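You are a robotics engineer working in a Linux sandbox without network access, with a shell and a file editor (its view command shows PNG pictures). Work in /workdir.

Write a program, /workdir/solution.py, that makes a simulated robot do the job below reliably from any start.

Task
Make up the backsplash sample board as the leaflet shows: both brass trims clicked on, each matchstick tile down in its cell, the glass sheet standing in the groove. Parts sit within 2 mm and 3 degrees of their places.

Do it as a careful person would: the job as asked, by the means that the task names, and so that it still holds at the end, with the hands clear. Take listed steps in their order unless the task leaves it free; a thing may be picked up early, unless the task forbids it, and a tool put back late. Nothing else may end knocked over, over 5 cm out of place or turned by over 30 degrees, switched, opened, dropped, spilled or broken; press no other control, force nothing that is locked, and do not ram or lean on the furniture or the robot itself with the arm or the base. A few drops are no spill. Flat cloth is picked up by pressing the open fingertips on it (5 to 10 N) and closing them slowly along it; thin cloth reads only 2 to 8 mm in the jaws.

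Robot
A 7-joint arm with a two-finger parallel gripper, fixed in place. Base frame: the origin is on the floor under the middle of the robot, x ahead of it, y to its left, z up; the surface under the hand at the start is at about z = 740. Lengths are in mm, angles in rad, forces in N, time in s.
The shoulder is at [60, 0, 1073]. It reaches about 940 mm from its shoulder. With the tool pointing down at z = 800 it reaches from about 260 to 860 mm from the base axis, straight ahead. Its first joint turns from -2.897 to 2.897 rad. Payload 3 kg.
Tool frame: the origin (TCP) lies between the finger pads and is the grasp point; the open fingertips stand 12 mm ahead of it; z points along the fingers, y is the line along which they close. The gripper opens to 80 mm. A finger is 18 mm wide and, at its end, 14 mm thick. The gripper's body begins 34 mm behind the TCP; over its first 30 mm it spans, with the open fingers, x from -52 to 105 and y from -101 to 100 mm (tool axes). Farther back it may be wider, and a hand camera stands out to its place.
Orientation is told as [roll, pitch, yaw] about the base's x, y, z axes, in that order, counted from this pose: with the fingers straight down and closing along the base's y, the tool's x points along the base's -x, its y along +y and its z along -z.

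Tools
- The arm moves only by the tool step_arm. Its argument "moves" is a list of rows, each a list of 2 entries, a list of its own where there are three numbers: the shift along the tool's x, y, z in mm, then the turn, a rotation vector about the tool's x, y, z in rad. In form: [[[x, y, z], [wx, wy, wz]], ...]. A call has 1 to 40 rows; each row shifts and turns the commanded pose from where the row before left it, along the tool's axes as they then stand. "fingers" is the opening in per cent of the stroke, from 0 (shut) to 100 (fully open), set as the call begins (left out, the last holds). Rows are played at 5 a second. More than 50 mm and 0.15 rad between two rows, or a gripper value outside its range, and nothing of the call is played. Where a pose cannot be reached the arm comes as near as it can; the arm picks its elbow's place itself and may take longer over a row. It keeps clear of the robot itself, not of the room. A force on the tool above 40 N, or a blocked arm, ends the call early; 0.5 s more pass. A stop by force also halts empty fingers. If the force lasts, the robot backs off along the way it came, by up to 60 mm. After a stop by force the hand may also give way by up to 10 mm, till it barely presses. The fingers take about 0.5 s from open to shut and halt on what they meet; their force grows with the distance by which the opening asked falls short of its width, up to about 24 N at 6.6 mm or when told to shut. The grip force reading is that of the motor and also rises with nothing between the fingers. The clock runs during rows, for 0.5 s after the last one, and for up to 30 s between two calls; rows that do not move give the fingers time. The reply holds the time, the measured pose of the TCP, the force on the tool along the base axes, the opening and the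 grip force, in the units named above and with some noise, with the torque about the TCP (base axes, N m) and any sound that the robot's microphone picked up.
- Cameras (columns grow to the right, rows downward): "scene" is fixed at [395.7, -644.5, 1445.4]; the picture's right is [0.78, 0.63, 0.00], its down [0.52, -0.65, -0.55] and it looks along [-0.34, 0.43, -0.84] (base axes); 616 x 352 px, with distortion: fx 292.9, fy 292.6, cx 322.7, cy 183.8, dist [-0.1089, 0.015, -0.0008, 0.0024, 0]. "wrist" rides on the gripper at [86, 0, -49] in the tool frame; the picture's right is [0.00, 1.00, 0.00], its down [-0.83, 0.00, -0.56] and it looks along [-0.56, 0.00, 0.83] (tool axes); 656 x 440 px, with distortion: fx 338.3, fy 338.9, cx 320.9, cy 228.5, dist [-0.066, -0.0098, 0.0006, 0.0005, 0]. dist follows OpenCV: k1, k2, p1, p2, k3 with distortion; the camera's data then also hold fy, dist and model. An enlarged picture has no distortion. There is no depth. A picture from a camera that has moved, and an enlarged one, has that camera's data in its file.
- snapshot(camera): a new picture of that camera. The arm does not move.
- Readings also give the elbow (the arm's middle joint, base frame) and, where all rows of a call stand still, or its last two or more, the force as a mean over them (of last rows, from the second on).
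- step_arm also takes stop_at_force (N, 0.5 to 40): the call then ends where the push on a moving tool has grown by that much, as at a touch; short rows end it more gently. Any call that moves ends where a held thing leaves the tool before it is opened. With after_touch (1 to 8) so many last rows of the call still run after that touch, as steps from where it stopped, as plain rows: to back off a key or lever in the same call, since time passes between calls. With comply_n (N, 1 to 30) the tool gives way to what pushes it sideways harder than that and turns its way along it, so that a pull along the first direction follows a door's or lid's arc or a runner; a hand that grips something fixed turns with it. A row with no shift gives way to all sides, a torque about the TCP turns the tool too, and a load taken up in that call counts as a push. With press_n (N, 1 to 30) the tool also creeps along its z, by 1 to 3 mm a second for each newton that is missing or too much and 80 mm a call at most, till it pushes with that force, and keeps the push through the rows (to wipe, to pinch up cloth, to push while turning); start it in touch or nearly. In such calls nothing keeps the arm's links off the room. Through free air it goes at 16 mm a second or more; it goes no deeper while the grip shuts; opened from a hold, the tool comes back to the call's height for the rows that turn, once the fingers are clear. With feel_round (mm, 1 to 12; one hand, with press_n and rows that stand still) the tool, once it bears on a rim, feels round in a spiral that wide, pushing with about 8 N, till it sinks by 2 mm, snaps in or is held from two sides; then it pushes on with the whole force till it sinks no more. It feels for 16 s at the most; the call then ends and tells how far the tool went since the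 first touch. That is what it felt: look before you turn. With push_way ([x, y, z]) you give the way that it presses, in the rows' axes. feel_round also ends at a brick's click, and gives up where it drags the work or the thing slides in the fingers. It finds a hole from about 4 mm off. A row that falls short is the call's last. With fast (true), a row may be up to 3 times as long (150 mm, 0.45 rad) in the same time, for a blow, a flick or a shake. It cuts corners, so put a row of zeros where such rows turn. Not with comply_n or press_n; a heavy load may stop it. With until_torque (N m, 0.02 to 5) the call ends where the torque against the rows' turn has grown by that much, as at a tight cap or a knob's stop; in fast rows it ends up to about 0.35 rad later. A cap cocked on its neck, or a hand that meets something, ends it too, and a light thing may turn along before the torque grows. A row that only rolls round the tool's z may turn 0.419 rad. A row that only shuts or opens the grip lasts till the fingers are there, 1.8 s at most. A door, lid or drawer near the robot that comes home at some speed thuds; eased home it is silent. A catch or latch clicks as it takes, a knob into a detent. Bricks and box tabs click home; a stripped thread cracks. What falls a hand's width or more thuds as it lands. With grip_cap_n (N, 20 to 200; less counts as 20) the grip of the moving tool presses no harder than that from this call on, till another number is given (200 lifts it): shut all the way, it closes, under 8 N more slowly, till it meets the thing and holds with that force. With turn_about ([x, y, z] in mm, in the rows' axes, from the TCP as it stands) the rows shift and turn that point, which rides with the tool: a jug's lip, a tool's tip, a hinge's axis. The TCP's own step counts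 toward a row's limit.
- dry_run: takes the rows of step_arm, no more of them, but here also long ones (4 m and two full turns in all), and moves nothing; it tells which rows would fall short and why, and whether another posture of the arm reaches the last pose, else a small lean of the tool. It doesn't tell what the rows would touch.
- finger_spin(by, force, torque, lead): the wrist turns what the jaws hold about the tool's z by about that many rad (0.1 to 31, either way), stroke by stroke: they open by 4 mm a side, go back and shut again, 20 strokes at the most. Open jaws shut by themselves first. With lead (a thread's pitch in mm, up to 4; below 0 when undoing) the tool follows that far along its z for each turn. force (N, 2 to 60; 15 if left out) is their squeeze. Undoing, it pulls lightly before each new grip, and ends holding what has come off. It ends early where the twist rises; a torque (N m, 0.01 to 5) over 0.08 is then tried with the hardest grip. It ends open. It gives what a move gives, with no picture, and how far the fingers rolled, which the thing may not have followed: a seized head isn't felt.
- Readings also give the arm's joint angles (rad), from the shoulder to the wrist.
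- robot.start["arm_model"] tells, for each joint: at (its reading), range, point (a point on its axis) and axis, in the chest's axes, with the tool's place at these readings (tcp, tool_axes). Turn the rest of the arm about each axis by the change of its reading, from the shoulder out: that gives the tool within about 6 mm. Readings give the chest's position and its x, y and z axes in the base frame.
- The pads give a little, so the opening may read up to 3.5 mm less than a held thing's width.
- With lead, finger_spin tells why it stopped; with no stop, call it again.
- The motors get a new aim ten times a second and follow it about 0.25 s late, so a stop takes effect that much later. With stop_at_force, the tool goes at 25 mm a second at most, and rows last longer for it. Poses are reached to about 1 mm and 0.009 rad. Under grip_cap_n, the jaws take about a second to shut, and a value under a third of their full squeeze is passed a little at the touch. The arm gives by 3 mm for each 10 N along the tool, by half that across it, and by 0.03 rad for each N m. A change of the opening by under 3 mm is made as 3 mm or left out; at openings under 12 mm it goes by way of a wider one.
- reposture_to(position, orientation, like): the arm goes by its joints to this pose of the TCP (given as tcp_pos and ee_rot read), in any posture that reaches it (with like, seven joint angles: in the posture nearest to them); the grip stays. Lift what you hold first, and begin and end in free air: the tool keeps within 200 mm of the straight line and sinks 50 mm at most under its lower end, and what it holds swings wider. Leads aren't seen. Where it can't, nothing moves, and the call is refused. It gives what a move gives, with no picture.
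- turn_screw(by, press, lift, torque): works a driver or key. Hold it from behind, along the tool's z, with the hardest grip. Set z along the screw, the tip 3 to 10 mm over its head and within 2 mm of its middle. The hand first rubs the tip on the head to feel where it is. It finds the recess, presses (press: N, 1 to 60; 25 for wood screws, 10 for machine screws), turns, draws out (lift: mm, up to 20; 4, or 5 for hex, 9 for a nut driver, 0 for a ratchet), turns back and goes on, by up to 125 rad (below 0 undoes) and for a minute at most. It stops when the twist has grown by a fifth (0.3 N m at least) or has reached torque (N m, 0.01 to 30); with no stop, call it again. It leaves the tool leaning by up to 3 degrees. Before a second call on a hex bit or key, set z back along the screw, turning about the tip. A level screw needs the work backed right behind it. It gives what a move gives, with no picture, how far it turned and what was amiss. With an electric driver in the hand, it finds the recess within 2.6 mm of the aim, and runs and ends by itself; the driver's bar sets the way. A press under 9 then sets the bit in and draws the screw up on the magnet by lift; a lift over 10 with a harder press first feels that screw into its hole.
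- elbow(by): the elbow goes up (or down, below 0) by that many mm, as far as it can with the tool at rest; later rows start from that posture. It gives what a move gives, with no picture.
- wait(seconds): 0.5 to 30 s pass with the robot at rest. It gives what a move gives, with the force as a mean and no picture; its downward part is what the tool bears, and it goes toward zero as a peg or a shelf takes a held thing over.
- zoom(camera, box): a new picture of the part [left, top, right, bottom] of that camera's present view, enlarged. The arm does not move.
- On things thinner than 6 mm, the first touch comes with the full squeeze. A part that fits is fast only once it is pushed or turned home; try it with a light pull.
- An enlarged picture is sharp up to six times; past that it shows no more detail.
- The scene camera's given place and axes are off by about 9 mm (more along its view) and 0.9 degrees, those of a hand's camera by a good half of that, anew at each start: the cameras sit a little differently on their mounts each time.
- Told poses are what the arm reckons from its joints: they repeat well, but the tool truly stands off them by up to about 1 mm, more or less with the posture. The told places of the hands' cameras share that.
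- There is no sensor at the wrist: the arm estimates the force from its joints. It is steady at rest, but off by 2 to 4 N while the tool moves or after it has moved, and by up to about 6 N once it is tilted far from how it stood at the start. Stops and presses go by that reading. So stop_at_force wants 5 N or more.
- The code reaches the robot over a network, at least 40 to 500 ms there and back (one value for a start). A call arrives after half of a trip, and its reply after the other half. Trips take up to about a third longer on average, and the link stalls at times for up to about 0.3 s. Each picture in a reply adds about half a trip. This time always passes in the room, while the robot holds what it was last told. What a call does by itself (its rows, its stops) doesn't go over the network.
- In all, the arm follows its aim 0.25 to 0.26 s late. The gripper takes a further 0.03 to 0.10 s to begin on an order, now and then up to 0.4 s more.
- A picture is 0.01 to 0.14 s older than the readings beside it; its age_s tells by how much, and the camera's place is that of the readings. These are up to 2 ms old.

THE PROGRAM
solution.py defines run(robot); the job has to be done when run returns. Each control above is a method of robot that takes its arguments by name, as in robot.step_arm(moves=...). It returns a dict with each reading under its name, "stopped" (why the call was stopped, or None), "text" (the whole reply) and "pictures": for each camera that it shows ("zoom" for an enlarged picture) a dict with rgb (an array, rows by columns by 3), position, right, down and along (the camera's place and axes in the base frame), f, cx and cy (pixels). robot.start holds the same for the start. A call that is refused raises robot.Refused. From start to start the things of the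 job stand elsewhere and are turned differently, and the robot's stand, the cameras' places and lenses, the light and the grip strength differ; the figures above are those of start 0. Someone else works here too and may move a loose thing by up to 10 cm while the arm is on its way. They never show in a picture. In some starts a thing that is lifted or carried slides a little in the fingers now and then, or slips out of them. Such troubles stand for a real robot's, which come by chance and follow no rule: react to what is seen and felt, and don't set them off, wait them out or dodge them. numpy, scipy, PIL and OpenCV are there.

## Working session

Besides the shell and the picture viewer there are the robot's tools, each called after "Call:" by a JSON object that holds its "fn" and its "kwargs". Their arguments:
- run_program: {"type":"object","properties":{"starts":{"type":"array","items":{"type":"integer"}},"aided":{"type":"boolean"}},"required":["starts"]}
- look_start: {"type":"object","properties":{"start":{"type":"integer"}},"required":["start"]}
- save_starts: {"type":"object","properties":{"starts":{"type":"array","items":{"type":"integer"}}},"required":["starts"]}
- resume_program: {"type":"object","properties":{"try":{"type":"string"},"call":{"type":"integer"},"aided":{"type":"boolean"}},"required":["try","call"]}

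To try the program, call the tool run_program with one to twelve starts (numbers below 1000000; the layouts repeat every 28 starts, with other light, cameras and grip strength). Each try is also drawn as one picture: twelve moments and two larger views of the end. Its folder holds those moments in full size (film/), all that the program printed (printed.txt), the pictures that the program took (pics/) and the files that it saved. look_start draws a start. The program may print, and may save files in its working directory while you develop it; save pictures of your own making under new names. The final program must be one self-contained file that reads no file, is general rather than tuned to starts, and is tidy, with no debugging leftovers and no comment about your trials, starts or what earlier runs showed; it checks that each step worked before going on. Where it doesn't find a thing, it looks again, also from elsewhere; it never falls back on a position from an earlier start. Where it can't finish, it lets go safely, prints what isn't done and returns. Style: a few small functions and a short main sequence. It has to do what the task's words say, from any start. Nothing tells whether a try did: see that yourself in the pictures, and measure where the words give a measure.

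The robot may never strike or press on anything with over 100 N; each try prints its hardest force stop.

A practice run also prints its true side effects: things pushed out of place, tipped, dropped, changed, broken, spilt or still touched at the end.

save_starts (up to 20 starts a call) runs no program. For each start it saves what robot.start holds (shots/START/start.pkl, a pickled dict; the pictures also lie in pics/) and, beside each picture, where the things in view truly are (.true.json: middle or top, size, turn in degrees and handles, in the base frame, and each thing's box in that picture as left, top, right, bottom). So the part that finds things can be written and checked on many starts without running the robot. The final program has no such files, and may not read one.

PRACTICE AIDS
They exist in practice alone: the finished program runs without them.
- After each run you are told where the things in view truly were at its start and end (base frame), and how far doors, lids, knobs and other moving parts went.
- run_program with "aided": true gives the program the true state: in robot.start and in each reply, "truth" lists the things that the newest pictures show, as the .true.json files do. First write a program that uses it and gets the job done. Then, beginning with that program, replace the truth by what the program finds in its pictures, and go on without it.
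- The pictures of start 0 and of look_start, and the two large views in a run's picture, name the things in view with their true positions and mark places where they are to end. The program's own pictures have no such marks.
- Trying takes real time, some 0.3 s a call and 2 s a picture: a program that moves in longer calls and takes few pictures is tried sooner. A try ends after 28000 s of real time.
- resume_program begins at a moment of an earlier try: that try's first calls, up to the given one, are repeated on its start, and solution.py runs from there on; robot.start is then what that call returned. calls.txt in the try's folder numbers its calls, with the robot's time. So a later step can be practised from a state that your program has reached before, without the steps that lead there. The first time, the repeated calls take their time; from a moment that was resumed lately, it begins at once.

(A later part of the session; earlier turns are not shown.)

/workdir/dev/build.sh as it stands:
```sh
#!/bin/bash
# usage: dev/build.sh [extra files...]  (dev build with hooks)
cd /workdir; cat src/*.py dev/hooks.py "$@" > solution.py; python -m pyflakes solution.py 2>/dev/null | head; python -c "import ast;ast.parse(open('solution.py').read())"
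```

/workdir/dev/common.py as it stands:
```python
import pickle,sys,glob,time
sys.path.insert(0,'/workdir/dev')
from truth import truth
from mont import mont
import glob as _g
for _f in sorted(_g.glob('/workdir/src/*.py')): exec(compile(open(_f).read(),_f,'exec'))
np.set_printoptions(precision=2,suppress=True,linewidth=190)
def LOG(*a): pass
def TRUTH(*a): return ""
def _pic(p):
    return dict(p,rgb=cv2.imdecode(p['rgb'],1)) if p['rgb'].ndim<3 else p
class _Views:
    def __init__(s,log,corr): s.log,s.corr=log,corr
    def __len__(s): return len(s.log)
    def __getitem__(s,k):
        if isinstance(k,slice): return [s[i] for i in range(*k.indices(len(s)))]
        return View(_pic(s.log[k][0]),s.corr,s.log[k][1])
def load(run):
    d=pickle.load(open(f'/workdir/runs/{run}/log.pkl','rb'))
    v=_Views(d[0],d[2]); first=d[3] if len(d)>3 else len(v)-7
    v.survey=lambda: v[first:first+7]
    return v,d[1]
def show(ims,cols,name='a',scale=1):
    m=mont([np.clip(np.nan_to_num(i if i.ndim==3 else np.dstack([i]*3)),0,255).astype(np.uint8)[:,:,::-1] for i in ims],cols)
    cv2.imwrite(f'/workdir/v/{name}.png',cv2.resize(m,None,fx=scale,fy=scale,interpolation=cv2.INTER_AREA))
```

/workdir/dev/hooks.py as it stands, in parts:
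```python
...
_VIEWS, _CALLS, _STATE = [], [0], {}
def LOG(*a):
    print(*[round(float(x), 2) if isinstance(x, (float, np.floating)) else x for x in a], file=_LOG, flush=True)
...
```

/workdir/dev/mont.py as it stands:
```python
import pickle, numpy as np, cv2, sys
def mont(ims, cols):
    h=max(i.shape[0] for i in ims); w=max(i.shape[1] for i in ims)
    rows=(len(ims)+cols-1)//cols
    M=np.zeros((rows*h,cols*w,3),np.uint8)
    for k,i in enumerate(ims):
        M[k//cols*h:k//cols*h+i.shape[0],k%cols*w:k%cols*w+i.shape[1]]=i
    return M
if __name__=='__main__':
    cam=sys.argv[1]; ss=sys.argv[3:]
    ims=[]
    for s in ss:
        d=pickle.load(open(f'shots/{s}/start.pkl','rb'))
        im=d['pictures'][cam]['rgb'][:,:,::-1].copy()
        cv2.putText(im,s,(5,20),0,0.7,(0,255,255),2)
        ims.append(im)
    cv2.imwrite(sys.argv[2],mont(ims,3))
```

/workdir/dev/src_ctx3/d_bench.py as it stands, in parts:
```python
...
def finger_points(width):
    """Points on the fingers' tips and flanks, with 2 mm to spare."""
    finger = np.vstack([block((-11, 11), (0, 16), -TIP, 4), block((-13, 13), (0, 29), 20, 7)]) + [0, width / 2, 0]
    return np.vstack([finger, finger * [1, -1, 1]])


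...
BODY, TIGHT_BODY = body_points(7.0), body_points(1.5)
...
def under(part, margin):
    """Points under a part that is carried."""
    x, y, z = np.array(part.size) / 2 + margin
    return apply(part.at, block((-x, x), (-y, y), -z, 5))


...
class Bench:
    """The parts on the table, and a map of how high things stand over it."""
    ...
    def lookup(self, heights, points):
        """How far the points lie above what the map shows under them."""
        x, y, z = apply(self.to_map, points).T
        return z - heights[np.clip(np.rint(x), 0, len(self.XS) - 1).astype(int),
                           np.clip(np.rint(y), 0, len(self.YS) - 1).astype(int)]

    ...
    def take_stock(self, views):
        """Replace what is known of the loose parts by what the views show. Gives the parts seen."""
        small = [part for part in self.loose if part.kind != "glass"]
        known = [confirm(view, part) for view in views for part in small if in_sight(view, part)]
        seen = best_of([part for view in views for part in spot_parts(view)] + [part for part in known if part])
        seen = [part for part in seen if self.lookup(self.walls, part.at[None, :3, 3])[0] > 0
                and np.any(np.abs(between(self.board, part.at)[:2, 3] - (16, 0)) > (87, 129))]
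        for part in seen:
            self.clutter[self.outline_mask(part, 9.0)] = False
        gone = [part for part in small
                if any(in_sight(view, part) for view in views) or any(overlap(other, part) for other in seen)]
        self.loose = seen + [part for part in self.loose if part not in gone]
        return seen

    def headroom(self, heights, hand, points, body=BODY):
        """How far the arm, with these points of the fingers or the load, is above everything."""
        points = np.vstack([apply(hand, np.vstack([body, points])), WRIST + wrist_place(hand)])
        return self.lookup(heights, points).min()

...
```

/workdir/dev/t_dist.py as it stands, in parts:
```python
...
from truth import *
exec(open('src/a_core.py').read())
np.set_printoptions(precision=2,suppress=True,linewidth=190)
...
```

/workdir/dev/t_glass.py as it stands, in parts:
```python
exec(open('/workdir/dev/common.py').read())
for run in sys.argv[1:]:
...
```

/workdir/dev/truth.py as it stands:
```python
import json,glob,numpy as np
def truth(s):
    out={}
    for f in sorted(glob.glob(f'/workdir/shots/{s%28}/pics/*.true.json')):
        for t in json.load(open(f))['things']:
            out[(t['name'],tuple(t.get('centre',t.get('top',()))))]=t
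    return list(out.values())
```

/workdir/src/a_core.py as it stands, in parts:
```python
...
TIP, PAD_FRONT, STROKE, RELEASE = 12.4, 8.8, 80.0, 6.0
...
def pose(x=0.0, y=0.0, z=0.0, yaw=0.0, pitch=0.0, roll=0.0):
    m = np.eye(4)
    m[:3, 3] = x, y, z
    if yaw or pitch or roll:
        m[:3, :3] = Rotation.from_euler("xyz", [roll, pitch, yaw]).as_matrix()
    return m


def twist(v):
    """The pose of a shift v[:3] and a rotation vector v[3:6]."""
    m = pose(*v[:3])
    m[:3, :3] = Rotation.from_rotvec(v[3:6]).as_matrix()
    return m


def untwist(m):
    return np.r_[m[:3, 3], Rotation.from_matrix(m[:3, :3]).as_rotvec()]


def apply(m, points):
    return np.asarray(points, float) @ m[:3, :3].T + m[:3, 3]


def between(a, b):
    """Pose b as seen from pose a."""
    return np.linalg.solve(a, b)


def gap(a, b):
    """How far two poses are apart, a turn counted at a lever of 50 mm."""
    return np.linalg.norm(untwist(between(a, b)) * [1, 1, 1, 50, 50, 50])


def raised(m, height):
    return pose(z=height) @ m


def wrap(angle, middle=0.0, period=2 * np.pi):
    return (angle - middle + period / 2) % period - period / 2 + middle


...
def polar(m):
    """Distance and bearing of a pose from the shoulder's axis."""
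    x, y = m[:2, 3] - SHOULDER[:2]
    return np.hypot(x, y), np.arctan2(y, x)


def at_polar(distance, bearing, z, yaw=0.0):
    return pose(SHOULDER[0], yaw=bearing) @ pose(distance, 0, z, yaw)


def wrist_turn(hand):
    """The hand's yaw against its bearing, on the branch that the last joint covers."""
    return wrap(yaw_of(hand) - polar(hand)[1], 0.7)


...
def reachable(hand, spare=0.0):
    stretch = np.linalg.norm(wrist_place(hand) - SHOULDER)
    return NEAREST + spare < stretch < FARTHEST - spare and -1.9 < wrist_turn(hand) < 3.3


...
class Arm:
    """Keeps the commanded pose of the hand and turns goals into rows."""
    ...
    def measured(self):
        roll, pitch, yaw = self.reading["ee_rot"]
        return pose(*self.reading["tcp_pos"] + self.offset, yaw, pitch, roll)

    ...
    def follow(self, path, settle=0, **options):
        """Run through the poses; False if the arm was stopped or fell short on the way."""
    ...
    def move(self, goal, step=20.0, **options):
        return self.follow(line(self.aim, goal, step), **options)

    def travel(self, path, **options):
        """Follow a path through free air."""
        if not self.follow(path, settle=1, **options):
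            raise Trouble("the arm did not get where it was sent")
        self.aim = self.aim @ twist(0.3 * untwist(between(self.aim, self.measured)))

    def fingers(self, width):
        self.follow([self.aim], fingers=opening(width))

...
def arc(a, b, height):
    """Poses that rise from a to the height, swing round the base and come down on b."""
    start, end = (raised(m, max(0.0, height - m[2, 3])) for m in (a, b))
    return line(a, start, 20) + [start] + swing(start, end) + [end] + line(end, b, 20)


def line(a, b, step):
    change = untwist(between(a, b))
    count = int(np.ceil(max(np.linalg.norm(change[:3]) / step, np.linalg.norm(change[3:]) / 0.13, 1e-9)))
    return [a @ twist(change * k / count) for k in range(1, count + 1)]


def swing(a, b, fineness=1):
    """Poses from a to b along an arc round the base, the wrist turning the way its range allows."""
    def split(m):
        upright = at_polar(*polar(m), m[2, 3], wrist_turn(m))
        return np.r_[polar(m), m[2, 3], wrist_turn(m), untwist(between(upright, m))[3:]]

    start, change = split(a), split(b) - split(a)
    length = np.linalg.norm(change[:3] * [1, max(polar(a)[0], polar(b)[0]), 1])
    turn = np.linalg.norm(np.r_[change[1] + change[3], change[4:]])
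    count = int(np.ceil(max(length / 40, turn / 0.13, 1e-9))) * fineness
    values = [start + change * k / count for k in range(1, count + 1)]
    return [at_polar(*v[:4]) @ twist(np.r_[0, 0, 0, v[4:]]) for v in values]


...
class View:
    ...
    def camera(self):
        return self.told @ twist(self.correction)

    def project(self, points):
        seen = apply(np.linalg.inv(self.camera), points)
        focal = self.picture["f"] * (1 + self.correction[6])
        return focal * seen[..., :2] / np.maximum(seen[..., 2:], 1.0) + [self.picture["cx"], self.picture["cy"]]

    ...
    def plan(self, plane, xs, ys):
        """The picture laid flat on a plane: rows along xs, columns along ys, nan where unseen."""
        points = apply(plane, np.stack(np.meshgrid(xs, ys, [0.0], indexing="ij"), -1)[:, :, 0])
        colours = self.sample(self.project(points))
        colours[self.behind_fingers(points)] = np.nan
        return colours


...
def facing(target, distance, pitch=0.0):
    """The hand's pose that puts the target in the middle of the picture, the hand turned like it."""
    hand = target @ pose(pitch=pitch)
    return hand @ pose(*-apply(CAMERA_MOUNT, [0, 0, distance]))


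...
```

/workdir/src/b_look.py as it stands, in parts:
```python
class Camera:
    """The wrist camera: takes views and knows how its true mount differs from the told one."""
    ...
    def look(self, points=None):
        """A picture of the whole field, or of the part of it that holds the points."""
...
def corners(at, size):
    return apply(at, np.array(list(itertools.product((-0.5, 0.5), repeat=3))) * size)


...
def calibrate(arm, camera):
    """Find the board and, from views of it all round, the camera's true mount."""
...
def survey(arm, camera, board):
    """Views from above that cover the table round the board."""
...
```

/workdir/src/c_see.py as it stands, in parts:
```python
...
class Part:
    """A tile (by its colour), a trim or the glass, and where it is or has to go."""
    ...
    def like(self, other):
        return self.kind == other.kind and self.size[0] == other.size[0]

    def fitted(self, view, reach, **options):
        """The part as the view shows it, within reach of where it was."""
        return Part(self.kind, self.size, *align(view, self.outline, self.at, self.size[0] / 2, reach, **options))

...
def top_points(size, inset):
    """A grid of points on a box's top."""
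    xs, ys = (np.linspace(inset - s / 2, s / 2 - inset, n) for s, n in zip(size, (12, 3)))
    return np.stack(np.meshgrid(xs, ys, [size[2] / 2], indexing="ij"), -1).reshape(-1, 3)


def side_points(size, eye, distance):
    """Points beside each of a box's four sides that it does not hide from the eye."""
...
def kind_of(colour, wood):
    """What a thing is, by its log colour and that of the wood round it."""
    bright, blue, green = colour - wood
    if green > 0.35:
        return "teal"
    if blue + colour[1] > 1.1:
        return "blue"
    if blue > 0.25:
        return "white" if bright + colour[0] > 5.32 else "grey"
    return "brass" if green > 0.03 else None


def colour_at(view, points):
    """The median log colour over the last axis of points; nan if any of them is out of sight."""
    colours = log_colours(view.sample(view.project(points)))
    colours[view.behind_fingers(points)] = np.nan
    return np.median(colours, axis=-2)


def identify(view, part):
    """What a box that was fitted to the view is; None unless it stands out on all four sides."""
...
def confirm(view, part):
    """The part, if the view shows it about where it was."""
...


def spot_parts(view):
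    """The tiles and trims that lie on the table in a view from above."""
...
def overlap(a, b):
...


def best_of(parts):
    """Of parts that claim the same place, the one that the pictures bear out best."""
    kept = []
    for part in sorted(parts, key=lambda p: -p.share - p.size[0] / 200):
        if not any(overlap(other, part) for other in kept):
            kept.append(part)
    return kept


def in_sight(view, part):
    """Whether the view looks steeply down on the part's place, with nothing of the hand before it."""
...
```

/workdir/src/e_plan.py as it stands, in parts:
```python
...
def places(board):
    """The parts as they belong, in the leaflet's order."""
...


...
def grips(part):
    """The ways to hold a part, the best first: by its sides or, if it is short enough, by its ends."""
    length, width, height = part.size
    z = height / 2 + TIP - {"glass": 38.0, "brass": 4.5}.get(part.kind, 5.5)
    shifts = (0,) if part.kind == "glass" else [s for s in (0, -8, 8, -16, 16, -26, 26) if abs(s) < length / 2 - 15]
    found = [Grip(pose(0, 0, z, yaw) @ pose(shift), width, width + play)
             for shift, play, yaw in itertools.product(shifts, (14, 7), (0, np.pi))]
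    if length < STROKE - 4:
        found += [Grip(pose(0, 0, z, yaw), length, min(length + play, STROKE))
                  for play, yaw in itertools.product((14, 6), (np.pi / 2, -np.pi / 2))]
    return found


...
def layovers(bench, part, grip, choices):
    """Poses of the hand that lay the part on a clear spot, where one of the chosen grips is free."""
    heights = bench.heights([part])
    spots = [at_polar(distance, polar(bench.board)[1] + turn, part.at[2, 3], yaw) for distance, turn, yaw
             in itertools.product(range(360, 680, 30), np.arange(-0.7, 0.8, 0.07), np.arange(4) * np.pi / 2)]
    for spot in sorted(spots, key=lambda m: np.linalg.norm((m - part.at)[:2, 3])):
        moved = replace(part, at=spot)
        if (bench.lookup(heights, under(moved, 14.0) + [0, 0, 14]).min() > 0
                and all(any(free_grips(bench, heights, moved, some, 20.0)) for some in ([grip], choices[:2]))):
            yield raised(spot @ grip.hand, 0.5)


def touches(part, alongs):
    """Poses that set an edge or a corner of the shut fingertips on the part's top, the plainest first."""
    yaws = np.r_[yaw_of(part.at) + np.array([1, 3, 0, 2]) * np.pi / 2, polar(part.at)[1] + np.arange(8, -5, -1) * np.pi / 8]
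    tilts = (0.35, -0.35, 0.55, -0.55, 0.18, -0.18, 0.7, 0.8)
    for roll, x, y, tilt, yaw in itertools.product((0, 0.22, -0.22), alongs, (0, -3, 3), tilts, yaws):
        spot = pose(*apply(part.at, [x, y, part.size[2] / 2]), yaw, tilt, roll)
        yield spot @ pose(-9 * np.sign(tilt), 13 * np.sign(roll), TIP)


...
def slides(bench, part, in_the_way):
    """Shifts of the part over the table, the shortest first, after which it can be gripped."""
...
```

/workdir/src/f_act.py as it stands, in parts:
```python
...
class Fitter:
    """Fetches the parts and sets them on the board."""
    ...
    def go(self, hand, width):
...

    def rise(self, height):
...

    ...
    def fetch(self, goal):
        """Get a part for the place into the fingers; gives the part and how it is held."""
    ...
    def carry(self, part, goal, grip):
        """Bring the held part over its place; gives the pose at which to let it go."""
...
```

```bash
cd /workdir && cat > dev/exp6.py <<'E'

def things(robot, name):
    T=robot.snapshot(camera='wrist')['truth']
    T=T['things'] if isinstance(T,dict) else T
    return [t for t in T if name in t['name']]
def slides_exp(robot):
    arm=Arm(robot); r=np.radians; rng=np.random.default_rng(1)
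    for home,n in (((359,230),32),((290,-100),16)):
        xy=np.array(home,float)
        arm.travel(arc(arm.aim,pose(*xy,900),900),fingers=0)
        for k in range(n):
            c=sorted(things(robot,'short'),key=lambda t:np.hypot(*(np.array(t['centre'][:2])-xy)))
            t=c[0]; p=np.array(t['centre'][:2])
            if k: LOG('   got',np.round((p-xy)@shift[:2]/np.linalg.norm(shift)**2,2),'side',np.round(np.cross(shift[:2],p-xy)/np.linalg.norm(shift),0),'tilt',t['tilt'])
            xy=p; depth=(0.6,1.2,1.8,2.5)[k%4]; across=k//4%2
            way=np.array(home)-xy+rng.normal(0,12,2); shift=np.r_[40*way/np.linalg.norm(way),0]
            yaw=wrap(r(t['yaw'])+np.pi/2*(1-across),np.arctan2(xy[1],xy[0]-60),np.pi)
            hand=pose(*xy,750,yaw,0.35)@pose(-9,0,TIP)
            arm.follow(arc(arm.aim,raised(hand,12),800),settle=1)
            arm.move(raised(hand,-4),step=1.5,stop_at_force=5); z=arm.aim[2,3]-hand[2,3]; f0=arm.reading['force'][2]
            arm.move(raised(arm.aim,-depth),settle=2); f1=arm.reading['force'][2]
            arm.move(pose(*shift)@arm.aim,step=5,stop_at_force=15)
            LOG('depth',depth,'across',across,'rel',np.degrees(wrap(np.arctan2(shift[1],shift[0])-yaw)).round(),'z',z,'f',f0,f1,arm.reading['force'][2],str(arm.reading['stopped'])[:60])
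            arm.move(raised(arm.aim,90))
def glass_fit(g,v):
    best=None
    for lean in (-.06,0,.06):
        at=g.at@pose(z=-45)@pose(roll=lean)@pose(z=45)
        s=replace(g,at=at).fitted(v,0,refine='xyzrpw',windows=(3,2,1.2,.7))
        if best is None or s.share>best.share: best=s
    return best
def glass_exp(robot):
    arm=Arm(robot); camera=Camera(arm); board=calibrate(arm,camera)
    F=Fitter(arm,camera,Bench(board,list(survey(arm,camera,board)))); goal=places(board)[-1]
    part,grip=F.fetch(goal); hand=F.carry(part,goal,grip); F.bench.loose.append(goal)
    for k in range(36):
        variant=k%3; side=(0,1,-1,0.5,-0.5,0)[k//3%6]
        aim=pose(*board[:3,0]*side)@hand
        arm.move(raised(aim,6),settle=1); arm.move(raised(aim,-4),step=2,stop_at_force=6)
        z=arm.measured[2,3]-hand[2,3]
        if variant: arm.move(raised(arm.aim,-1.5),settle=2)
        f=arm.reading['force']
        if variant==2: arm.fingers(12.5)
        arm.fingers(30); F.rise(60)
        F.go(facing(raised(goal.at@pose(yaw=-np.pi/2),25),270),STROKE)
        s=glass_fit(goal,camera.look(corners(goal.at,np.add(goal.size,50)))); _VIEWS.pop()
        LOG('variant',variant,'side',side,'z',z,f,untwist(between(goal.at,s.at))*[1,1,1,57,57,57],s.share)
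        F.go(raised(hand,50),30); arm.move(hand,step=8,settle=1); arm.fingers(0)
def _run(robot):
    T=things(robot,'tile')
    near=[t for t in T if np.hypot(t['centre'][0]-359,t['centre'][1]-230)<5]
    (slides_exp if near else glass_exp)(robot)
E
dev/build.sh dev/exp6.py; python - <<'E'
import json,glob
for f in glob.glob('/workdir/shots/4/pics/*wrist*.true.json'): print([t['centre'] for t in json.load(open(f))['things']])
E
```

```text
[[571.0, 197.0, 745.0], [822.0, -286.0, 745.0], [489.0, 364.0, 745.0], [348.0, -353.0, 745.0], [482.0, 467.0, 745.0], [653.0, 163.0, 745.0], [595.0, -246.0, 745.0], [299.0, -180.0, 745.0], [392.0, 370.0, 745.0], [701.0, 279.0, 745.0], [359.0, 230.0, 745.0], [656.0, 387.0, 745.0], [783.0, -176.0, 745.0], [632.0, -332.0, 745.0], [653.0, -460.0, 745.0], [267.0, -84.0, 745.0]]
```

Call:
{"fn": "run_program", "kwargs": {"starts": [4,2], "aided": true}}

```text
start 4: the program ran to its end; ended at 505 s after 291 calls; force stops 8, the hardest at 40 N; side effects: none; picture: runs/019_start4/film.png
truly, at the start (base frame, mm): medium matchstick tile middle [571.0, 197.0, 745.0], turned -50.0 degrees; short matchstick tile middle [822.0, -286.0, 745.0], turned -174.0 degrees; medium matchstick tile middle [489.0, 364.0, 745.0], turned 1.0 degrees; long matchstick tile middle [348.0, -353.0, 745.0], turned 38.0 degrees; long matchstick tile middle [482.0, 467.0, 745.0], turned 90.0 degrees; short matchstick tile middle [653.0, 163.0, 745.0], turned 164.0 degrees; medium matchstick tile middle [595.0, -246.0, 745.0], turned -3.0 degrees; medium matchstick tile middle [299.0, -180.0, 745.0], turned 11.0 degrees; medium matchstick tile middle [392.0, 370.0, 745.0], turned 45.0 degrees; medium matchstick tile middle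 [701.0, 279.0, 745.0], turned -79.0 degrees; short matchstick tile middle [359.0, 230.0, 745.0], turned -23.0 degrees; long matchstick tile middle [656.0, 387.0, 745.0], turned 24.0 degrees; long matchstick tile middle [783.0, -176.0, 745.0], turned 125.0 degrees; short matchstick tile middle [632.0, -332.0, 745.0], turned 162.0 degrees; long matchstick tile middle [653.0, -460.0, 745.0], turned -80.0 degrees; short matchstick tile middle [267.0, -84.0, 745.0], turned 130.0 degrees
truly, at the end (base frame, mm): short matchstick tile middle [822.0, -286.0, 745.0], turned -174.0 degrees; long matchstick tile middle [348.0, -353.0, 745.0], turned 38.0 degrees; long matchstick tile middle [482.0, 467.0, 745.0], turned 90.0 degrees; short matchstick tile middle [653.0, 163.0, 745.0], turned 164.0 degrees; medium matchstick tile middle [595.0, -246.0, 745.0], turned -3.0 degrees; medium matchstick tile middle [299.0, -180.0, 745.0], turned 11.0 degrees; medium matchstick tile middle [701.0, 279.0, 745.0], turned -79.0 degrees; long matchstick tile middle [656.0, 387.0, 745.0], turned 24.0 degrees; long matchstick tile middle [783.0, -176.0, 745.0], turned 125.0 degrees; short matchstick tile middle [632.0, -332.0, 745.0], turned 162.0 degrees; long matchstick tile middle [653.0, -460.0, 745.0], turned -80.0 degrees; short matchstick tile middle [290.0, -104.0, 745.0], turned 127.0 degrees; glass sheet middle [564.0, -182.0, 793.0], turned -1.0 degrees; edge trim middle [720.0, 35.0, 746.0], turned 175.0 degrees; edge trim middle [348.0, 3.0, 746.0], turned -163.0 degrees; sample board middle [547.0, 0.0, 759.0], turned -90.0 degrees

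start 2: the program ran to its end; ended at 804 s after 400 calls; force stops 0; side effects: bs sheet is still touched; picture: runs/019_start2/film.png
truly, at the start (base frame, mm): medium matchstick tile middle [715.0, 136.0, 745.0], turned 120.0 degrees; short matchstick tile middle [475.0, -276.0, 745.0], turned -71.0 degrees; medium matchstick tile middle [428.0, 361.0, 745.0], turned 2.0 degrees; long matchstick tile middle [588.0, -339.0, 745.0], turned 96.0 degrees; long matchstick tile middle [677.0, 480.0, 745.0], turned 12.0 degrees; short matchstick tile middle [575.0, 428.0, 745.0], turned -22.0 degrees; medium matchstick tile middle [508.0, -406.0, 745.0], turned 130.0 degrees; medium matchstick tile middle [383.0, -208.0, 745.0], turned 94.0 degrees; medium matchstick tile middle [526.0, 367.0, 745.0], turned 172.0 degrees; medium matchstick tile middle [482.0, 483.0, 745.0], turned 167.0 degrees; short matchstick tile middle [392.0, 228.0, 745.0], turned 3.0 degrees; long matchstick tile middle [699.0, 276.0, 745.0], turned -57.0 degrees; long matchstick tile middle [735.0, -272.0, 745.0], turned 85.0 degrees; short matchstick tile middle [336.0, -53.0, 745.0], turned -125.0 degrees; long matchstick tile middle [678.0, -461.0, 745.0], turned -135.0 degrees; short matchstick tile middle [319.0, -361.0, 745.0], turned 145.0 degrees
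truly, at the end (base frame, mm): medium matchstick tile middle [715.0, 136.0, 745.0], turned 120.0 degrees; short matchstick tile middle [475.0, -276.0, 745.0], turned -71.0 degrees; medium matchstick tile middle [428.0, 361.0, 745.0], turned 2.0 degrees; long matchstick tile middle [588.0, -339.0, 745.0], turned 96.0 degrees; long matchstick tile middle [677.0, 480.0, 745.0], turned 12.0 degrees; short matchstick tile middle [575.0, 428.0, 745.0], turned -22.0 degrees; medium matchstick tile middle [508.0, -406.0, 745.0], turned 130.0 degrees; medium matchstick tile middle [383.0, -208.0, 745.0], turned 94.0 degrees; medium matchstick tile middle [526.0, 367.0, 745.0], turned 172.0 degrees; medium matchstick tile middle [482.0, 483.0, 745.0], turned 167.0 degrees; short matchstick tile middle [392.0, 228.0, 745.0], turned 3.0 degrees; long matchstick tile middle [699.0, 276.0, 745.0], turned -57.0 degrees; long matchstick tile middle [735.0, -272.0, 745.0], turned 85.0 degrees; short matchstick tile middle [336.0, -53.0, 745.0], turned -125.0 degrees; long matchstick tile middle [678.0, -461.0, 745.0], turned -135.0 degrees; short matchstick tile middle [319.0, -361.0, 745.0], turned 145.0 degrees
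```

```bash
cd /workdir && grep -v EVENT runs/019_start4/log.txt | tr '\n' ' ' | sed 's/depth/\n/g' | sed 's/stopped in row [0-9]*: the force on the tool//' | tr -s ' ' | awk 'NF{printf "%s %s|", (NR<34?"A":"B"), $0; print ""}' | sed 's/ side.*//; s/across/x/' | sort -s -k1,2 | cut -c1-90; grep variant runs/019_start2/log.txt | sort -s -k2,2 | tr -d '[],' | awk '{printf "v%s s%s z%s fz%s x%s lean%s | ", $2,$4,$6,$9,$10,$13; if(NR%4==0) print ""}'
```

```text
A  0.6 x 0 rel 0.0 z -0.36 f 3.8 4.0 1.2 passed its limit at got 0.04
A  0.6 x 1 rel -1.0 z -0.12 f 0.5 3.0 4.8 None got 0.74
A  0.6 x 0 rel -21.0 z -0.12 f 3.6 6.1 1.8 None got 0.18
A  0.6 x 1 rel -106.0 z -0.36 f 1.3 3.3 1.1 None got 0.32
A  0.6 x 0 rel 62.0 z -0.12 f 2.1 4.4 0.2 None got 0.43
A  0.6 x 1 rel -76.0 z -0.36 f 1.1 4.0 6.1 None got 0.45
A  0.6 x 0 rel 6.0 z -0.36 f 3.1 5.3 1.4 None got 0.13
A  0.6 x 1 rel 79.0 z -0.12 f 2.3 4.3 0.5 None got 0.28
A  1.2 x 0 rel -150.0 z -0.12 f 0.9 3.8 0.9 None got 0.25
A  1.2 x 1 rel 176.0 z -0.12 f 1.6 3.7 4.4 None got 0.75
A  1.2 x 0 rel 92.0 z -0.12 f 3.9 5.1 5.2 None got 0.59
A  1.2 x 1 rel 31.0 z -0.12 f 1.9 3.4 3.0 None got 0.63
A  1.2 x 0 rel -133.0 z -0.36 f 3.2 6.0 0.0 None got 0.26
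A  1.2 x 1 rel -29.0 z -0.12 f 0.7 3.4 7.9 None got 0.64
A  1.2 x 0 rel -159.0 z -0.36 f 1.2 4.3 2.0 None got 0.2
A  1.2 x 1 rel -148.0 z -0.12 f 1.4 3.8 6.0 None got 0.71
A  1.8 x 0 rel -3.0 z -0.36 f 2.7 6.9 4.2 changed by as much a got 0.55
A  1.8 x 1 rel -66.0 z -0.36 f 2.1 5.9 7.3 None got 0.83
A  1.8 x 0 rel -82.0 z -0.36 f 2.6 8.3 1.3 passed its limit at got 0.2
A  1.8 x 1 rel 140.0 z -0.12 f 2.0 7.1 7.1 None got 0.79
A  1.8 x 0 rel 166.0 z -0.12 f 3.0 8.5 1.3 None got 0.21
A  1.8 x 1 rel 128.0 z -0.12 f 0.6 6.3 3.1 passed its limit at got 0.18
A  1.8 x 0 rel -28.0 z -0.12 f 1.3 7.5 0.6 passed its limit at got 0.07
A  1.8 x 1 rel 45.0 z -0.36 f 1.5 7.7 5.5 changed by as much a got 0.21
A  2.5 x 0 rel 125.0 z -0.36 f 1.9 7.3 0.7 changed by as much a got 0.57
A  2.5 x 1 rel 108.0 z -0.12 f 0.7 10.4 5.6 changed by as much a got 0.23
A  2.5 x 0 rel -49.0 z -0.12 f 3.2 8.0 3.2 passed its limit at got 0.13
A  2.5 x 1 rel -28.0 z -0.12 f 0.7 6.8 10.4 None got 0.88
A  2.5 x 0 rel 60.0 z -0.12 f 2.3 7.7 8.5 None got 0.74
A  2.5 x 1 rel 145.0 z -0.12 f 0.6 6.5 1.2 passed its limit at got 0.08
A  2.5 x 0 rel -115.0 z -0.12 f 3.0 7.2 0.8 passed its limit at got 0.0
A  2.5 x 1 rel -87.0 z -0.12 f 0.7 6.1 3.1 changed by as much a |
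B  0.6 x 0 rel -80.0 z -0.13 f 1.4 4.1 1.7 None got 0.21
B  0.6 x 1 rel -159.0 z -0.12 f 1.3 3.9 3.9 None got 0.54
B  0.6 x 0 rel -1.0 z -0.12 f 1.3 3.7 1.7 None got 0.13
B  0.6 x 1 rel 28.0 z 0.12 f 0.8 3.4 3.9 None got 0.75
B  1.2 x 0 rel -42.0 z -0.12 f 2.2 4.6 1.3 None got 0.35
B  1.2 x 1 rel 70.0 z -0.12 f 0.9 3.4 4.6 None got 0.53
B  1.2 x 0 rel 151.0 z -0.36 f 0.7 3.1 1.3 None got 0.13
B  1.2 x 1 rel -156.0 z -0.12 f 2.1 4.8 3.1 None got 0.64
B  1.8 x 0 rel 161.0 z -0.12 f 2.3 7.3 2.3 passed its limit at got 0.03
B  1.8 x 1 rel -68.0 z -0.12 f 1.6 7.9 4.6 changed by as much a got 0.32
B  1.8 x 0 rel 5.0 z -0.12 f 1.8 7.4 1.9 None got 0.04
B  1.8 x 1 rel -21.0 z -0.12 f 1.5 7.8 4.0 changed by as much a got 0.21
B  2.5 x 0 rel -71.0 z -0.12 f 1.7 6.8 5.2 changed by as much a got 0.48
B  2.5 x 1 rel -92.0 z -0.12 f 1.6 7.6 3.3 changed by as much a got 0.62
B  2.5 x 0 rel 45.0 z -0.12 f 1.1 6.8 1.8 None got 0.62
B  2.5 x 1 rel -9.0 z -0.12 f 1.2 7.6 3.9 changed by as much a |
v0 s0 z0.37 fz-1.7 x2.18 lean0.11 | v0 s1 z0.02 fz-0.3 x1.74 lean0.34 | v0 s-1 z0.54 fz-1.2 x1.07 lean0.24 | v0 s0.5 z-0.54 fz-1.5 x-0.12 lean0.3 | 
v0 s-0.5 z-0.0 fz0.3 x1.35 lean0.22 | v0 s0 z-0.64 fz-3.2 x0.18 lean0.23 | v0 s0 z0.68 fz-2.1 x1.47 lean0.29 | v0 s1 z-0.19 fz-0.1 x0.35 lean0.24 | 
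v0 s-1 z0.33 fz0.3 x-0.92 lean0.28 | v0 s0.5 z-0.45 fz-0.6 x-1.22 lean0.16 | v0 s-0.5 z-0.23 fz-0.9 x-0.59 lean0.22 | v0 s0 z0.29 fz0.1 x0.07 lean0.28 | 
v1 s0 z0.09 fz2.1 x2.31 lean0.24 | v1 s1 z0.18 fz2.5 x0.72 lean0.27 | v1 s-1 z0.84 fz3.9 x1.22 lean0.25 | v1 s0.5 z0.45 fz2.0 x0.92 lean0.24 | 
v1 s-0.5 z0.69 fz1.8 x1.21 lean0.25 | v1 s0 z-0.54 fz2.9 x0.92 lean0.21 | v1 s0 z0.28 fz2.2 x0.49 lean0.19 | v1 s1 z-0.03 fz3.8 x-0.55 lean0.3 | 
v1 s-1 z0.55 fz3.6 x-0.91 lean0.3 | v1 s0.5 z-0.03 fz4.7 x-1.16 lean0.3 | v1 s-0.5 z-0.28 fz1.9 x-0.25 lean0.21 | v1 s0 z0.25 fz2.1 x-0.38 lean0.25 | 
v2 s0 z-0.11 fz2.7 x2.12 lean0.2 | v2 s1 z-0.41 fz1.7 x1.52 lean0.17 | v2 s-1 z0.1 fz1.3 x0.45 lean0.28 | v2 s0.5 z0.24 fz1.4 x1.48 lean0.21 | 
v2 s-0.5 z-0.2 fz2.3 x1.1 lean0.22 | v2 s0 z0.66 fz4.1 x1.3 lean0.2 | v2 s0 z-0.27 fz2.5 x0.35 lean0.3 | v2 s1 z-1.04 fz3.0 x-0.68 lean0.32 | 
v2 s-1 z0.15 fz3.2 x-1.27 lean0.33 | v2 s0.5 z-0.81 fz3.8 x-0.58 lean0.29 | v2 s-0.5 z-0.96 fz3.3 x-0.07 lean0.24 | v2 s0 z-0.87 fz2.4 x0.26 lean0.24 | 
```

```bash
cd /workdir && cat > dev/t_col.py <<'E'
exec(open('/workdir/dev/common.py').read())
rows=[];ims=[]
for run in sys.argv[1:]:
    run=run.split('/')[-1]; views,board=load(run); views=views.survey(); s=int(run.split('start')[1])
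    T=[t for t in truth(s) if 'tile' in t['name']]
    for t in T:
        p=Part('tile',tuple(t['size']),pose(*t['centre'],np.radians(t['yaw']))); out=[]
        for vi,v in enumerate(views):
            f=p.fitted(v,3.0)
            if f.share<.5: continue
            eye=between(f.at,v.camera)[:3,3]
            top=colour_at(v,apply(f.at,top_points(f.size,3.0))); sides=np.median(colour_at(v,apply(f.at,side_points(f.size,eye,5.0))),axis=0)
            if np.isfinite(top+sides).all(): out.append((vi,identify(v,f),top,sides,f))
        kinds=[o[1] for o in out]; rows.append((run,t['centre'],[(o[1],o[2],o[3]) for o in out]))
        if len(set(kinds))!=1 or s==9 and abs(t['centre'][0]-817)<1 and t['centre'][1]<250:
            print(run[4:],t['centre'][:2],t['size'][0],' '.join(f'{o[1]}{o[2]}{o[3]}' for o in out if o[1]!=max(kinds,key=kinds.count) or s==9)[:230].replace('  ',' '),kinds)
            for o in out:
                if o[1] and (o[1]!=max(kinds,key=kinds.count) or s==9):
                    c=views[o[0]].project(o[4].at[None,:3,3])[0]; ims.append(cv2.resize(cv2.getRectSubPix(views[o[0]].rgb,(120,120),tuple(c)),(200,200)))
pickle.dump(rows,open('/workdir/dev/colours.pkl','wb'))
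if ims: show(ims[:16],8,scale=.8)
E
python dev/t_col.py runs/018_start{0..11} | grep -v "None" ; python dev/t_col.py runs/018_start{0..11} | grep -c "None"
```

```text
start8 [736.0, -287.0] 48.0 grey[ 5.04 0.34 -0.13][ 5.41 -0.38 0.01] ['grey', 'blue', 'blue', 'blue', 'blue']
start9 [817.0, 203.0] 74.0 grey[ 4.89 0.31 -0.07][ 5.22 -0.38 -0.04] blue[ 4.57 0.56 -0.08][ 4.95 -0.57 -0.04] blue[ 4.39 0.79 -0.06][ 4.89 -0.67 -0.04] blue[ 4.3  0.88 -0.03][ 4.86 -0.72 -0.03] ['grey', 'blue', 'blue', 'blue']
3
```

View /workdir/v/a.png

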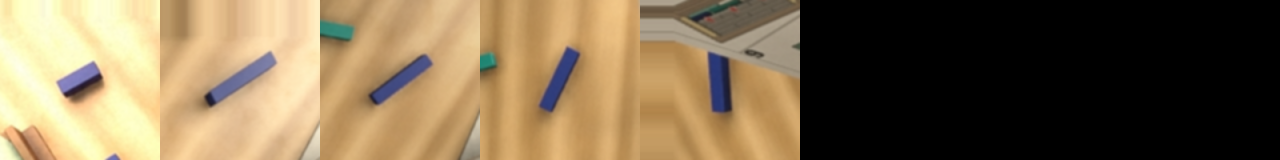

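```bash
cd /workdir && cat > dev/t_col2.py <<'E'
exec(open('/workdir/dev/common.py').read())
from collections import Counter
rows=pickle.load(open('/workdir/dev/colours.pkl','rb'))
D=[]
for run,c,obs in rows:
    ks=[o[0] for o in obs if o[0]]
    if not ks: print('never',run,c); continue
    k=Counter(ks).most_common(1)[0][0]
    D+=[(k,o[1],o[2]) for o in obs]
print(len(D))
col=dict(blue=(0,0,255),teal=(0,170,150),grey=(90,90,90),white=(255,120,0))
def plot(fx,fy,xr,yr,title):
    im=np.full((420,520,3),255,np.uint8)
    P=lambda x,y:(int((x-xr[0])/(xr[1]-xr[0])*520),int(420-(y-yr[0])/(yr[1]-yr[0])*420))
    for x in np.arange(np.ceil(xr[0]*5)/5,xr[1],.2): cv2.line(im,P(x,yr[0]),P(x,yr[1]),(230,230,230)); cv2.putText(im,'%.1f'%x,(P(x,0)[0]-8,415),0,.35,(0,0,0))
    for y in np.arange(np.ceil(yr[0]*5)/5,yr[1],.2): cv2.line(im,P(xr[0],y),P(xr[1],y),(230,230,230)); cv2.putText(im,'%.1f'%y,(2,P(0,y)[1]),0,.35,(0,0,0))
    for k,t,w in D: cv2.circle(im,P(fx(t,w),fy(t,w)),2,col[k],-1)
    cv2.putText(im,title,(40,14),0,.5,(0,0,0)); return im
show([plot(lambda t,w:t[0],lambda t,w:t[1],(3.6,5.7),(-.3,1.9),'x bright y blue (own)'),
      plot(lambda t,w:t[0]-w[0],lambda t,w:t[0],(-1.3,1.1),(3.6,5.7),'x bright-wood y bright'),
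      plot(lambda t,w:t[1],lambda t,w:t[2]-w[2],(-.3,1.9),(-.3,1.5),'x blue y green-wood')],3)
E
python dev/t_col2.py
```

```text
664
```

View /workdir/v/a.png

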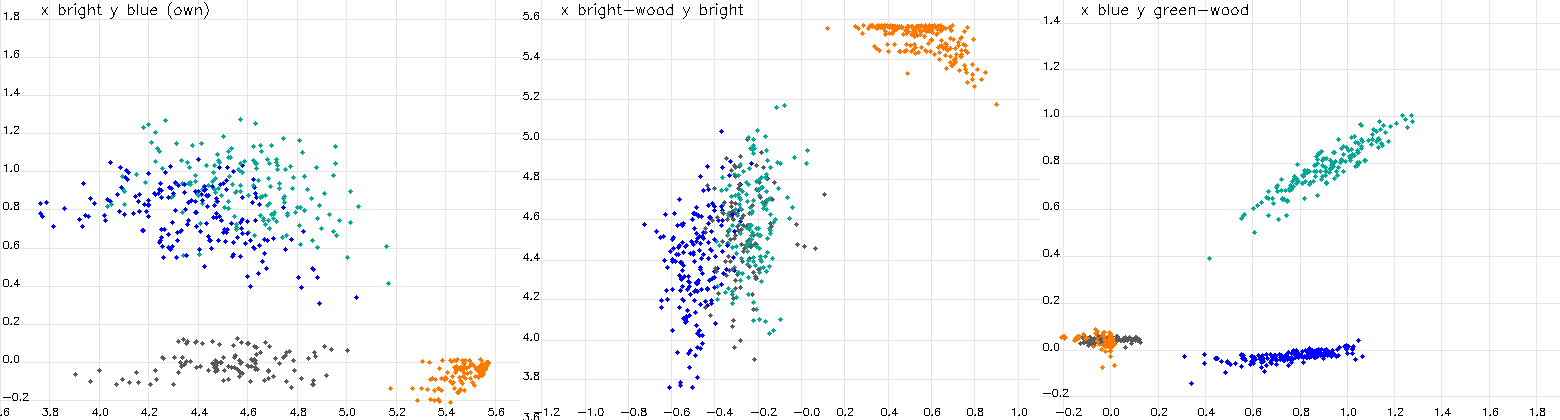

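```bash
cd /workdir && cat > dev/sub.py <<'E'
def sub(path, old, new, count=1):
    path='/workdir/src/'+path
    s=open(path).read()
    assert s.count(old)>=1, (path, old)
    open(path,'w').write(s.replace(old,new,count))
E
python - <<'E'
exec(open('/workdir/dev/sub.py').read())
sub('c_see.py','''    if green > 0.35:
        return "teal"
    if blue + colour[1] > 1.1:
        return "blue"
''','''    if green > 0.25:
        return "teal"
    if colour[1] - 2.5 * green > 0.22:
        return "blue"
''')
sub('c_see.py','''    kept = []
    for part in sorted(parts, key=lambda p: -p.share - p.size[0] / 200):
''','''    def merit(part):
        return part.share + part.size[0] / 200 + sum(part.like(p) and overlap(part, p) for p in parts) / 10

    kept = []
    for part in sorted(parts, key=merit, reverse=True):
''')
sub('d_bench.py','''        small = [part for part in self.loose if part.kind != "glass"]
        known = [confirm(view, part) for view in views for part in small if in_sight(view, part)]
        seen = best_of([part for view in views for part in spot_parts(view)] + [part for part in known if part])
        seen = [part for part in seen if self.lookup(self.walls, part.at[None, :3, 3])[0] > 0
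                and np.any(np.abs(between(self.board, part.at)[:2, 3] - (16, 0)) > (87, 129))]
''','''        small = [part for part in self.loose if part.kind != "glass"]
        heights, seen = self.heights(small), []
        heights[heights < 19] = 0
        for view in views:
            known = [confirm(view, part) for part in small if in_sight(view, part)]
            seen += [part for part in spot_parts(view) + known
                     if part and self.lookup(heights, np.linspace(part.at[:3, 3], view.camera[:3, 3], 200)[:70]).min() > 0]
        seen = best_of(seen)
''')
sub('a_core.py','''    def split(m):
        upright = at_polar(*polar(m), m[2, 3], wrist_turn(m))
        return np.r_[polar(m), m[2, 3], wrist_turn(m), untwist(between(upright, m))[3:]]
''','''    def split(m):
        lean = between(at_polar(*polar(m), m[2, 3]), m @ pose(yaw=-wrist_turn(m)))
        return np.r_[polar(m), m[2, 3], wrist_turn(m), untwist(lean)[3:]]
''')
sub('a_core.py','''    return [at_polar(*v[:4]) @ twist(np.r_[0, 0, 0, v[4:]]) for v in values]''','''    return [at_polar(*v[:3]) @ twist(np.r_[0, 0, 0, v[4:]]) @ pose(yaw=v[3]) for v in values]''')
sub('e_plan.py','np.array([1, 3, 0, 2]) * np.pi / 2','np.arange(4) * np.pi / 2')
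sub('e_plan.py','''{"glass": 38.0, "brass": 4.5}.get(part.kind, 5.5)''','''(38.0 if part.kind == "glass" else 7.0)''')
E
cat > dev/t_dbg.py <<'E'
exec(open('/workdir/dev/common.py').read())
rng=np.random.default_rng(0); worst=0
for k in range(300):
    a,b=[at_polar(rng.uniform(250,850),rng.uniform(-1,1),rng.uniform(780,1100),rng.uniform(-1.8,3.2))@pose(pitch=rng.uniform(-.8,.8),roll=rng.uniform(-.3,.3)) for _ in 'ab']
    P=[a]+swing(a,b); assert gap(P[-1],b)<1e-6
    worst=np.maximum(worst,np.max([np.linalg.norm(untwist(between(p,q)).reshape(2,3),axis=1) for p,q in zip(P,P[1:])],axis=0))
print('worst row',worst*[1,100])
views,board=load('018_start5'); b=Bench(board,views.survey())
p=min(b.loose,key=lambda p:np.hypot(p.at[0,3]-788,p.at[1,3]+224)); b.loose=[p]+[q for q in b.loose if q.kind=='glass']
print(p.kind,p.at[:2,3])
H=b.heights([p]); tips=finger_points(0)+[0,0,5]; end=p.size[0]/2-8
hs=[h for h in touches(p,(0,-end,end)) if reachable(h)]
room=np.array([b.headroom(H,h,tips) for h in hs]); room2=np.array([b.headroom(H,h,tips,TIGHT_BODY) for h in hs])
print(len(hs),(room>0).sum(),(room2>0).sum(),room.max(),room2.max(), 'slides',[s[:2] for s in itertools.islice(slides(b,p,[]),3)], b.lookup(H,under(p,1.5)).min())
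v=views.survey()
im=np.nanmedian([w.plan(pose(z=745),np.arange(950,550,-1.),np.arange(50,-450,-1.)) for w in v],axis=0)
X,Y=np.meshgrid(np.arange(950,550,-1.),np.arange(50,-450,-1.),indexing='ij')
h=-b.lookup(b.heights(),np.c_[X.ravel(),Y.ravel(),np.full(X.size,740.)]).reshape(X.shape)
im[(ndimage.maximum_filter(h,3)>0)&(h<0)]=(255,0,255)
show([im,cv2.resize(v[5].rgb,(596,400))[:,48:548]],2)
E
python dev/t_dbg.py 2>&1 | grep -v Warn;  python dev/t_bench.py 018_start{0..11} | cut -d' ' -f1,12- | grep -v "missing {} extra {('glass', 200.0): 1}"; python dev/t_dbg.py >/dev/null 2>&1
```

```text
worst row [39.87 16.39]
grey [ 787.22 -225.7 ]
2127 0 22 -5.0000482660812935 19.034180725970714 slides [array([-51.86,  90.15]), array([ -27.07, -100.41]), array([ -33.32, -123.59])] 3.5
```

View /workdir/v/a.png

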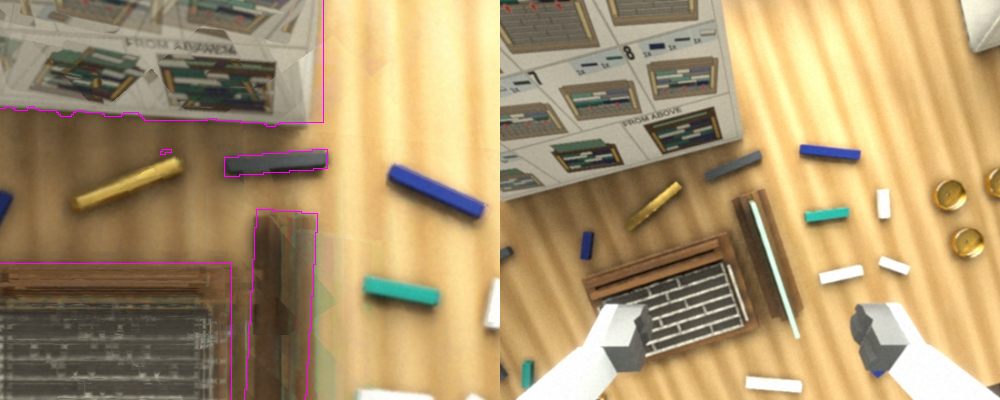

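```bash
cd /workdir && python - <<'E'
exec(open('/workdir/dev/sub.py').read())
sub('a_core.py','''    turn = np.linalg.norm(np.r_[change[1] + change[3], change[4:]])
''','''    turn = abs(change[1] + change[3]) + 0.9 * np.linalg.norm(change[[1, 4, 5]])
''')
E
python dev/t_dbg.py 2>&1 | grep worst
cat > dev/exp7.py <<'E'

def things(robot, name):
    r=robot.snapshot(camera='wrist'); T=r['truth']
    T=T['things'] if isinstance(T,dict) else T
    return [t for t in T if name in t['name']]
def _run(robot):
    arm=Arm(robot); camera=Camera(arm); r=np.radians
    def get(name,xy):
        arm.follow(arc(arm.aim,facing(pose(*xy,745,np.arctan2(xy[1],xy[0]-60)),190),820),settle=1,fingers=100)
        return min(things(robot,name),key=lambda t:np.hypot(*(np.array(t['centre'][:2])-xy)))
    def brief(t): return (t['centre'],t['yaw'],t['tilt'],t['size'])
    def roll(t,d,depth,sign,home,length=18):
        xy=np.array(t['centre'][:2]); top=t['foot_top_z'][1]
        yaw=wrap(r(t['yaw'])+np.pi/2,np.arctan2(xy[1],xy[0]-60),np.pi); x=np.array([np.cos(yaw),np.sin(yaw),0])
        way=x*(1 if (home-xy)@x[:2]>0 else -1); tilt=-0.35*sign*np.sign(way@x)
        hand=pose(*(np.r_[xy,top]+d*way),yaw,tilt)@pose(-9*np.sign(tilt),0,TIP)
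        arm.follow(arc(arm.aim,raised(hand,12),800),settle=1,fingers=0)
        arm.move(raised(hand,-4),step=1.5,stop_at_force=5)
        arm.move(raised(arm.aim,-depth))
        arm.move(pose(*way*length)@arm.aim,step=3,stop_at_force=15); st=str(arm.reading['stopped'])[18:70]
        arm.move(raised(arm.aim,50)); return st
    home=np.array([348.,3]); t=get('trim',home)
    for k,(sign,depth,d) in enumerate(itertools.product((1,1,-1),(1.2,2.5),(0,1.5,3))):
        a=brief(t); st=roll(t,d,depth,sign,home); t=get('trim',np.array(t['centre'][:2]))
        LOG('trim sign',sign,'depth',depth,'d',d,a[2],'->',brief(t),st)
        if t['tilt']!=a[2] and len(_VIEWS)<4: camera.look()
    for name,home in (('medium',np.array([392.,370])),('short',np.array([359.,230]))):
        t=get(name,home); L=max(t['size'])
        for k,(sign,depth,d) in enumerate(itertools.product((1,-1),(1.2,2.0),(-1,0.5,2))):
            if t['centre'][2]<746:
                xy=np.array(t['centre'][:2]); yaw=wrap(r(t['yaw'])+np.pi/2,np.arctan2(xy[1],xy[0]-60),np.pi)
                at=pose(*xy,745,yaw); g=pose(pitch=-0.4)@pose(z=10.5)
                arm.follow(arc(arm.aim,raised(at@g,25),800),settle=1,fingers=100); arm.move(at@g,step=8,settle=1); arm.fingers(0)
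                arm.move(raised(arm.aim,20)); b=raised(at,5)@pose(pitch=1.15)@g
                arm.move(raised(b,15)); arm.move(b,step=4,stop_at_force=6); arm.fingers(80); arm.move(raised(arm.aim,50))
                t=get(name,xy)
                if len(_VIEWS)<6: camera.look()
            a=brief(t); st=roll(t,d,depth,sign,home); t=get(name,np.array(t['centre'][:2]))
            LOG(name,'sign',sign,'depth',depth,'d',d,a[0][2],a[2],'->',brief(t),st)
            if t['tilt']>150 and len(_VIEWS)<9: camera.look()
E
dev/build.sh dev/exp7.py
```

```text
worst row [39.87 13.54]
```

Call:
{"fn": "run_program", "kwargs": {"starts": [4], "aided": true}}

```text
start 4: the program crashed; ended at 6 s after 2 calls; force stops 0; side effects: none; picture: runs/020_start4/film.png
truly, at the start (base frame, mm): medium matchstick tile middle [571.0, 197.0, 745.0], turned -50.0 degrees; short matchstick tile middle [822.0, -286.0, 745.0], turned -174.0 degrees; medium matchstick tile middle [489.0, 364.0, 745.0], turned 1.0 degrees; long matchstick tile middle [348.0, -353.0, 745.0], turned 38.0 degrees; long matchstick tile middle [482.0, 467.0, 745.0], turned 90.0 degrees; short matchstick tile middle [653.0, 163.0, 745.0], turned 164.0 degrees; medium matchstick tile middle [595.0, -246.0, 745.0], turned -3.0 degrees; medium matchstick tile middle [299.0, -180.0, 745.0], turned 11.0 degrees; medium matchstick tile middle [392.0, 370.0, 745.0], turned 45.0 degrees; medium matchstick tile middle [701.0, 279.0, 745.0], turned -79.0 degrees; short matchstick tile middle [359.0, 230.0, 745.0], turned -23.0 degrees; long matchstick tile middle [656.0, 387.0, 745.0], turned 24.0 degrees; long matchstick tile middle [783.0, -176.0, 745.0], turned 125.0 degrees; short matchstick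 tile middle [632.0, -332.0, 745.0], turned 162.0 degrees; long matchstick tile middle [653.0, -460.0, 745.0], turned -80.0 degrees; short matchstick tile middle [267.0, -84.0, 745.0], turned 130.0 degrees
truly, at the end (base frame, mm): medium matchstick tile middle [571.0, 197.0, 745.0], turned -50.0 degrees; short matchstick tile middle [822.0, -286.0, 745.0], turned -174.0 degrees; medium matchstick tile middle [489.0, 364.0, 745.0], turned 1.0 degrees; long matchstick tile middle [348.0, -353.0, 745.0], turned 38.0 degrees; short matchstick tile middle [653.0, 163.0, 745.0], turned 164.0 degrees; medium matchstick tile middle [595.0, -246.0, 745.0], turned -3.0 degrees; medium matchstick tile middle [299.0, -180.0, 745.0], turned 11.0 degrees; medium matchstick tile middle [701.0, 279.0, 745.0], turned -79.0 degrees; short matchstick tile middle [359.0, 230.0, 745.0], turned -23.0 degrees; long matchstick tile middle [656.0, 387.0, 745.0], turned 24.0 degrees; long matchstick tile middle [783.0, -176.0, 745.0], turned 125.0 degrees; short matchstick tile middle [632.0, -332.0, 745.0], turned 162.0 degrees; long matchstick tile middle [653.0, -460.0, 745.0], turned -80.0 degrees; short matchstick tile middle [267.0, -84.0, 745.0], turned 130.0 degrees; glass sheet middle [564.0, -182.0, 793.0], turned -1.0 degrees; edge trim middle [720.0, 35.0, 746.0], turned 175.0 degrees
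Traceback (most recent call last):
  File "solution.py", line 1292, in run
    _run(_Counted(robot))
    ~~~~^^^^^^^^^^^^^^^^^
  File "solution.py", line 1318, in _run
    home=np.array([348.,3]); t=get('trim',home)
                               ~~~^^^^^^^^^^^^^
  File "solution.py", line 1306, in get
    return min(things(robot,name),key=lambda t:np.hypot(*(np.array(t['centre'][:2])-xy)))
ValueError: min() iterable argument is empty
```

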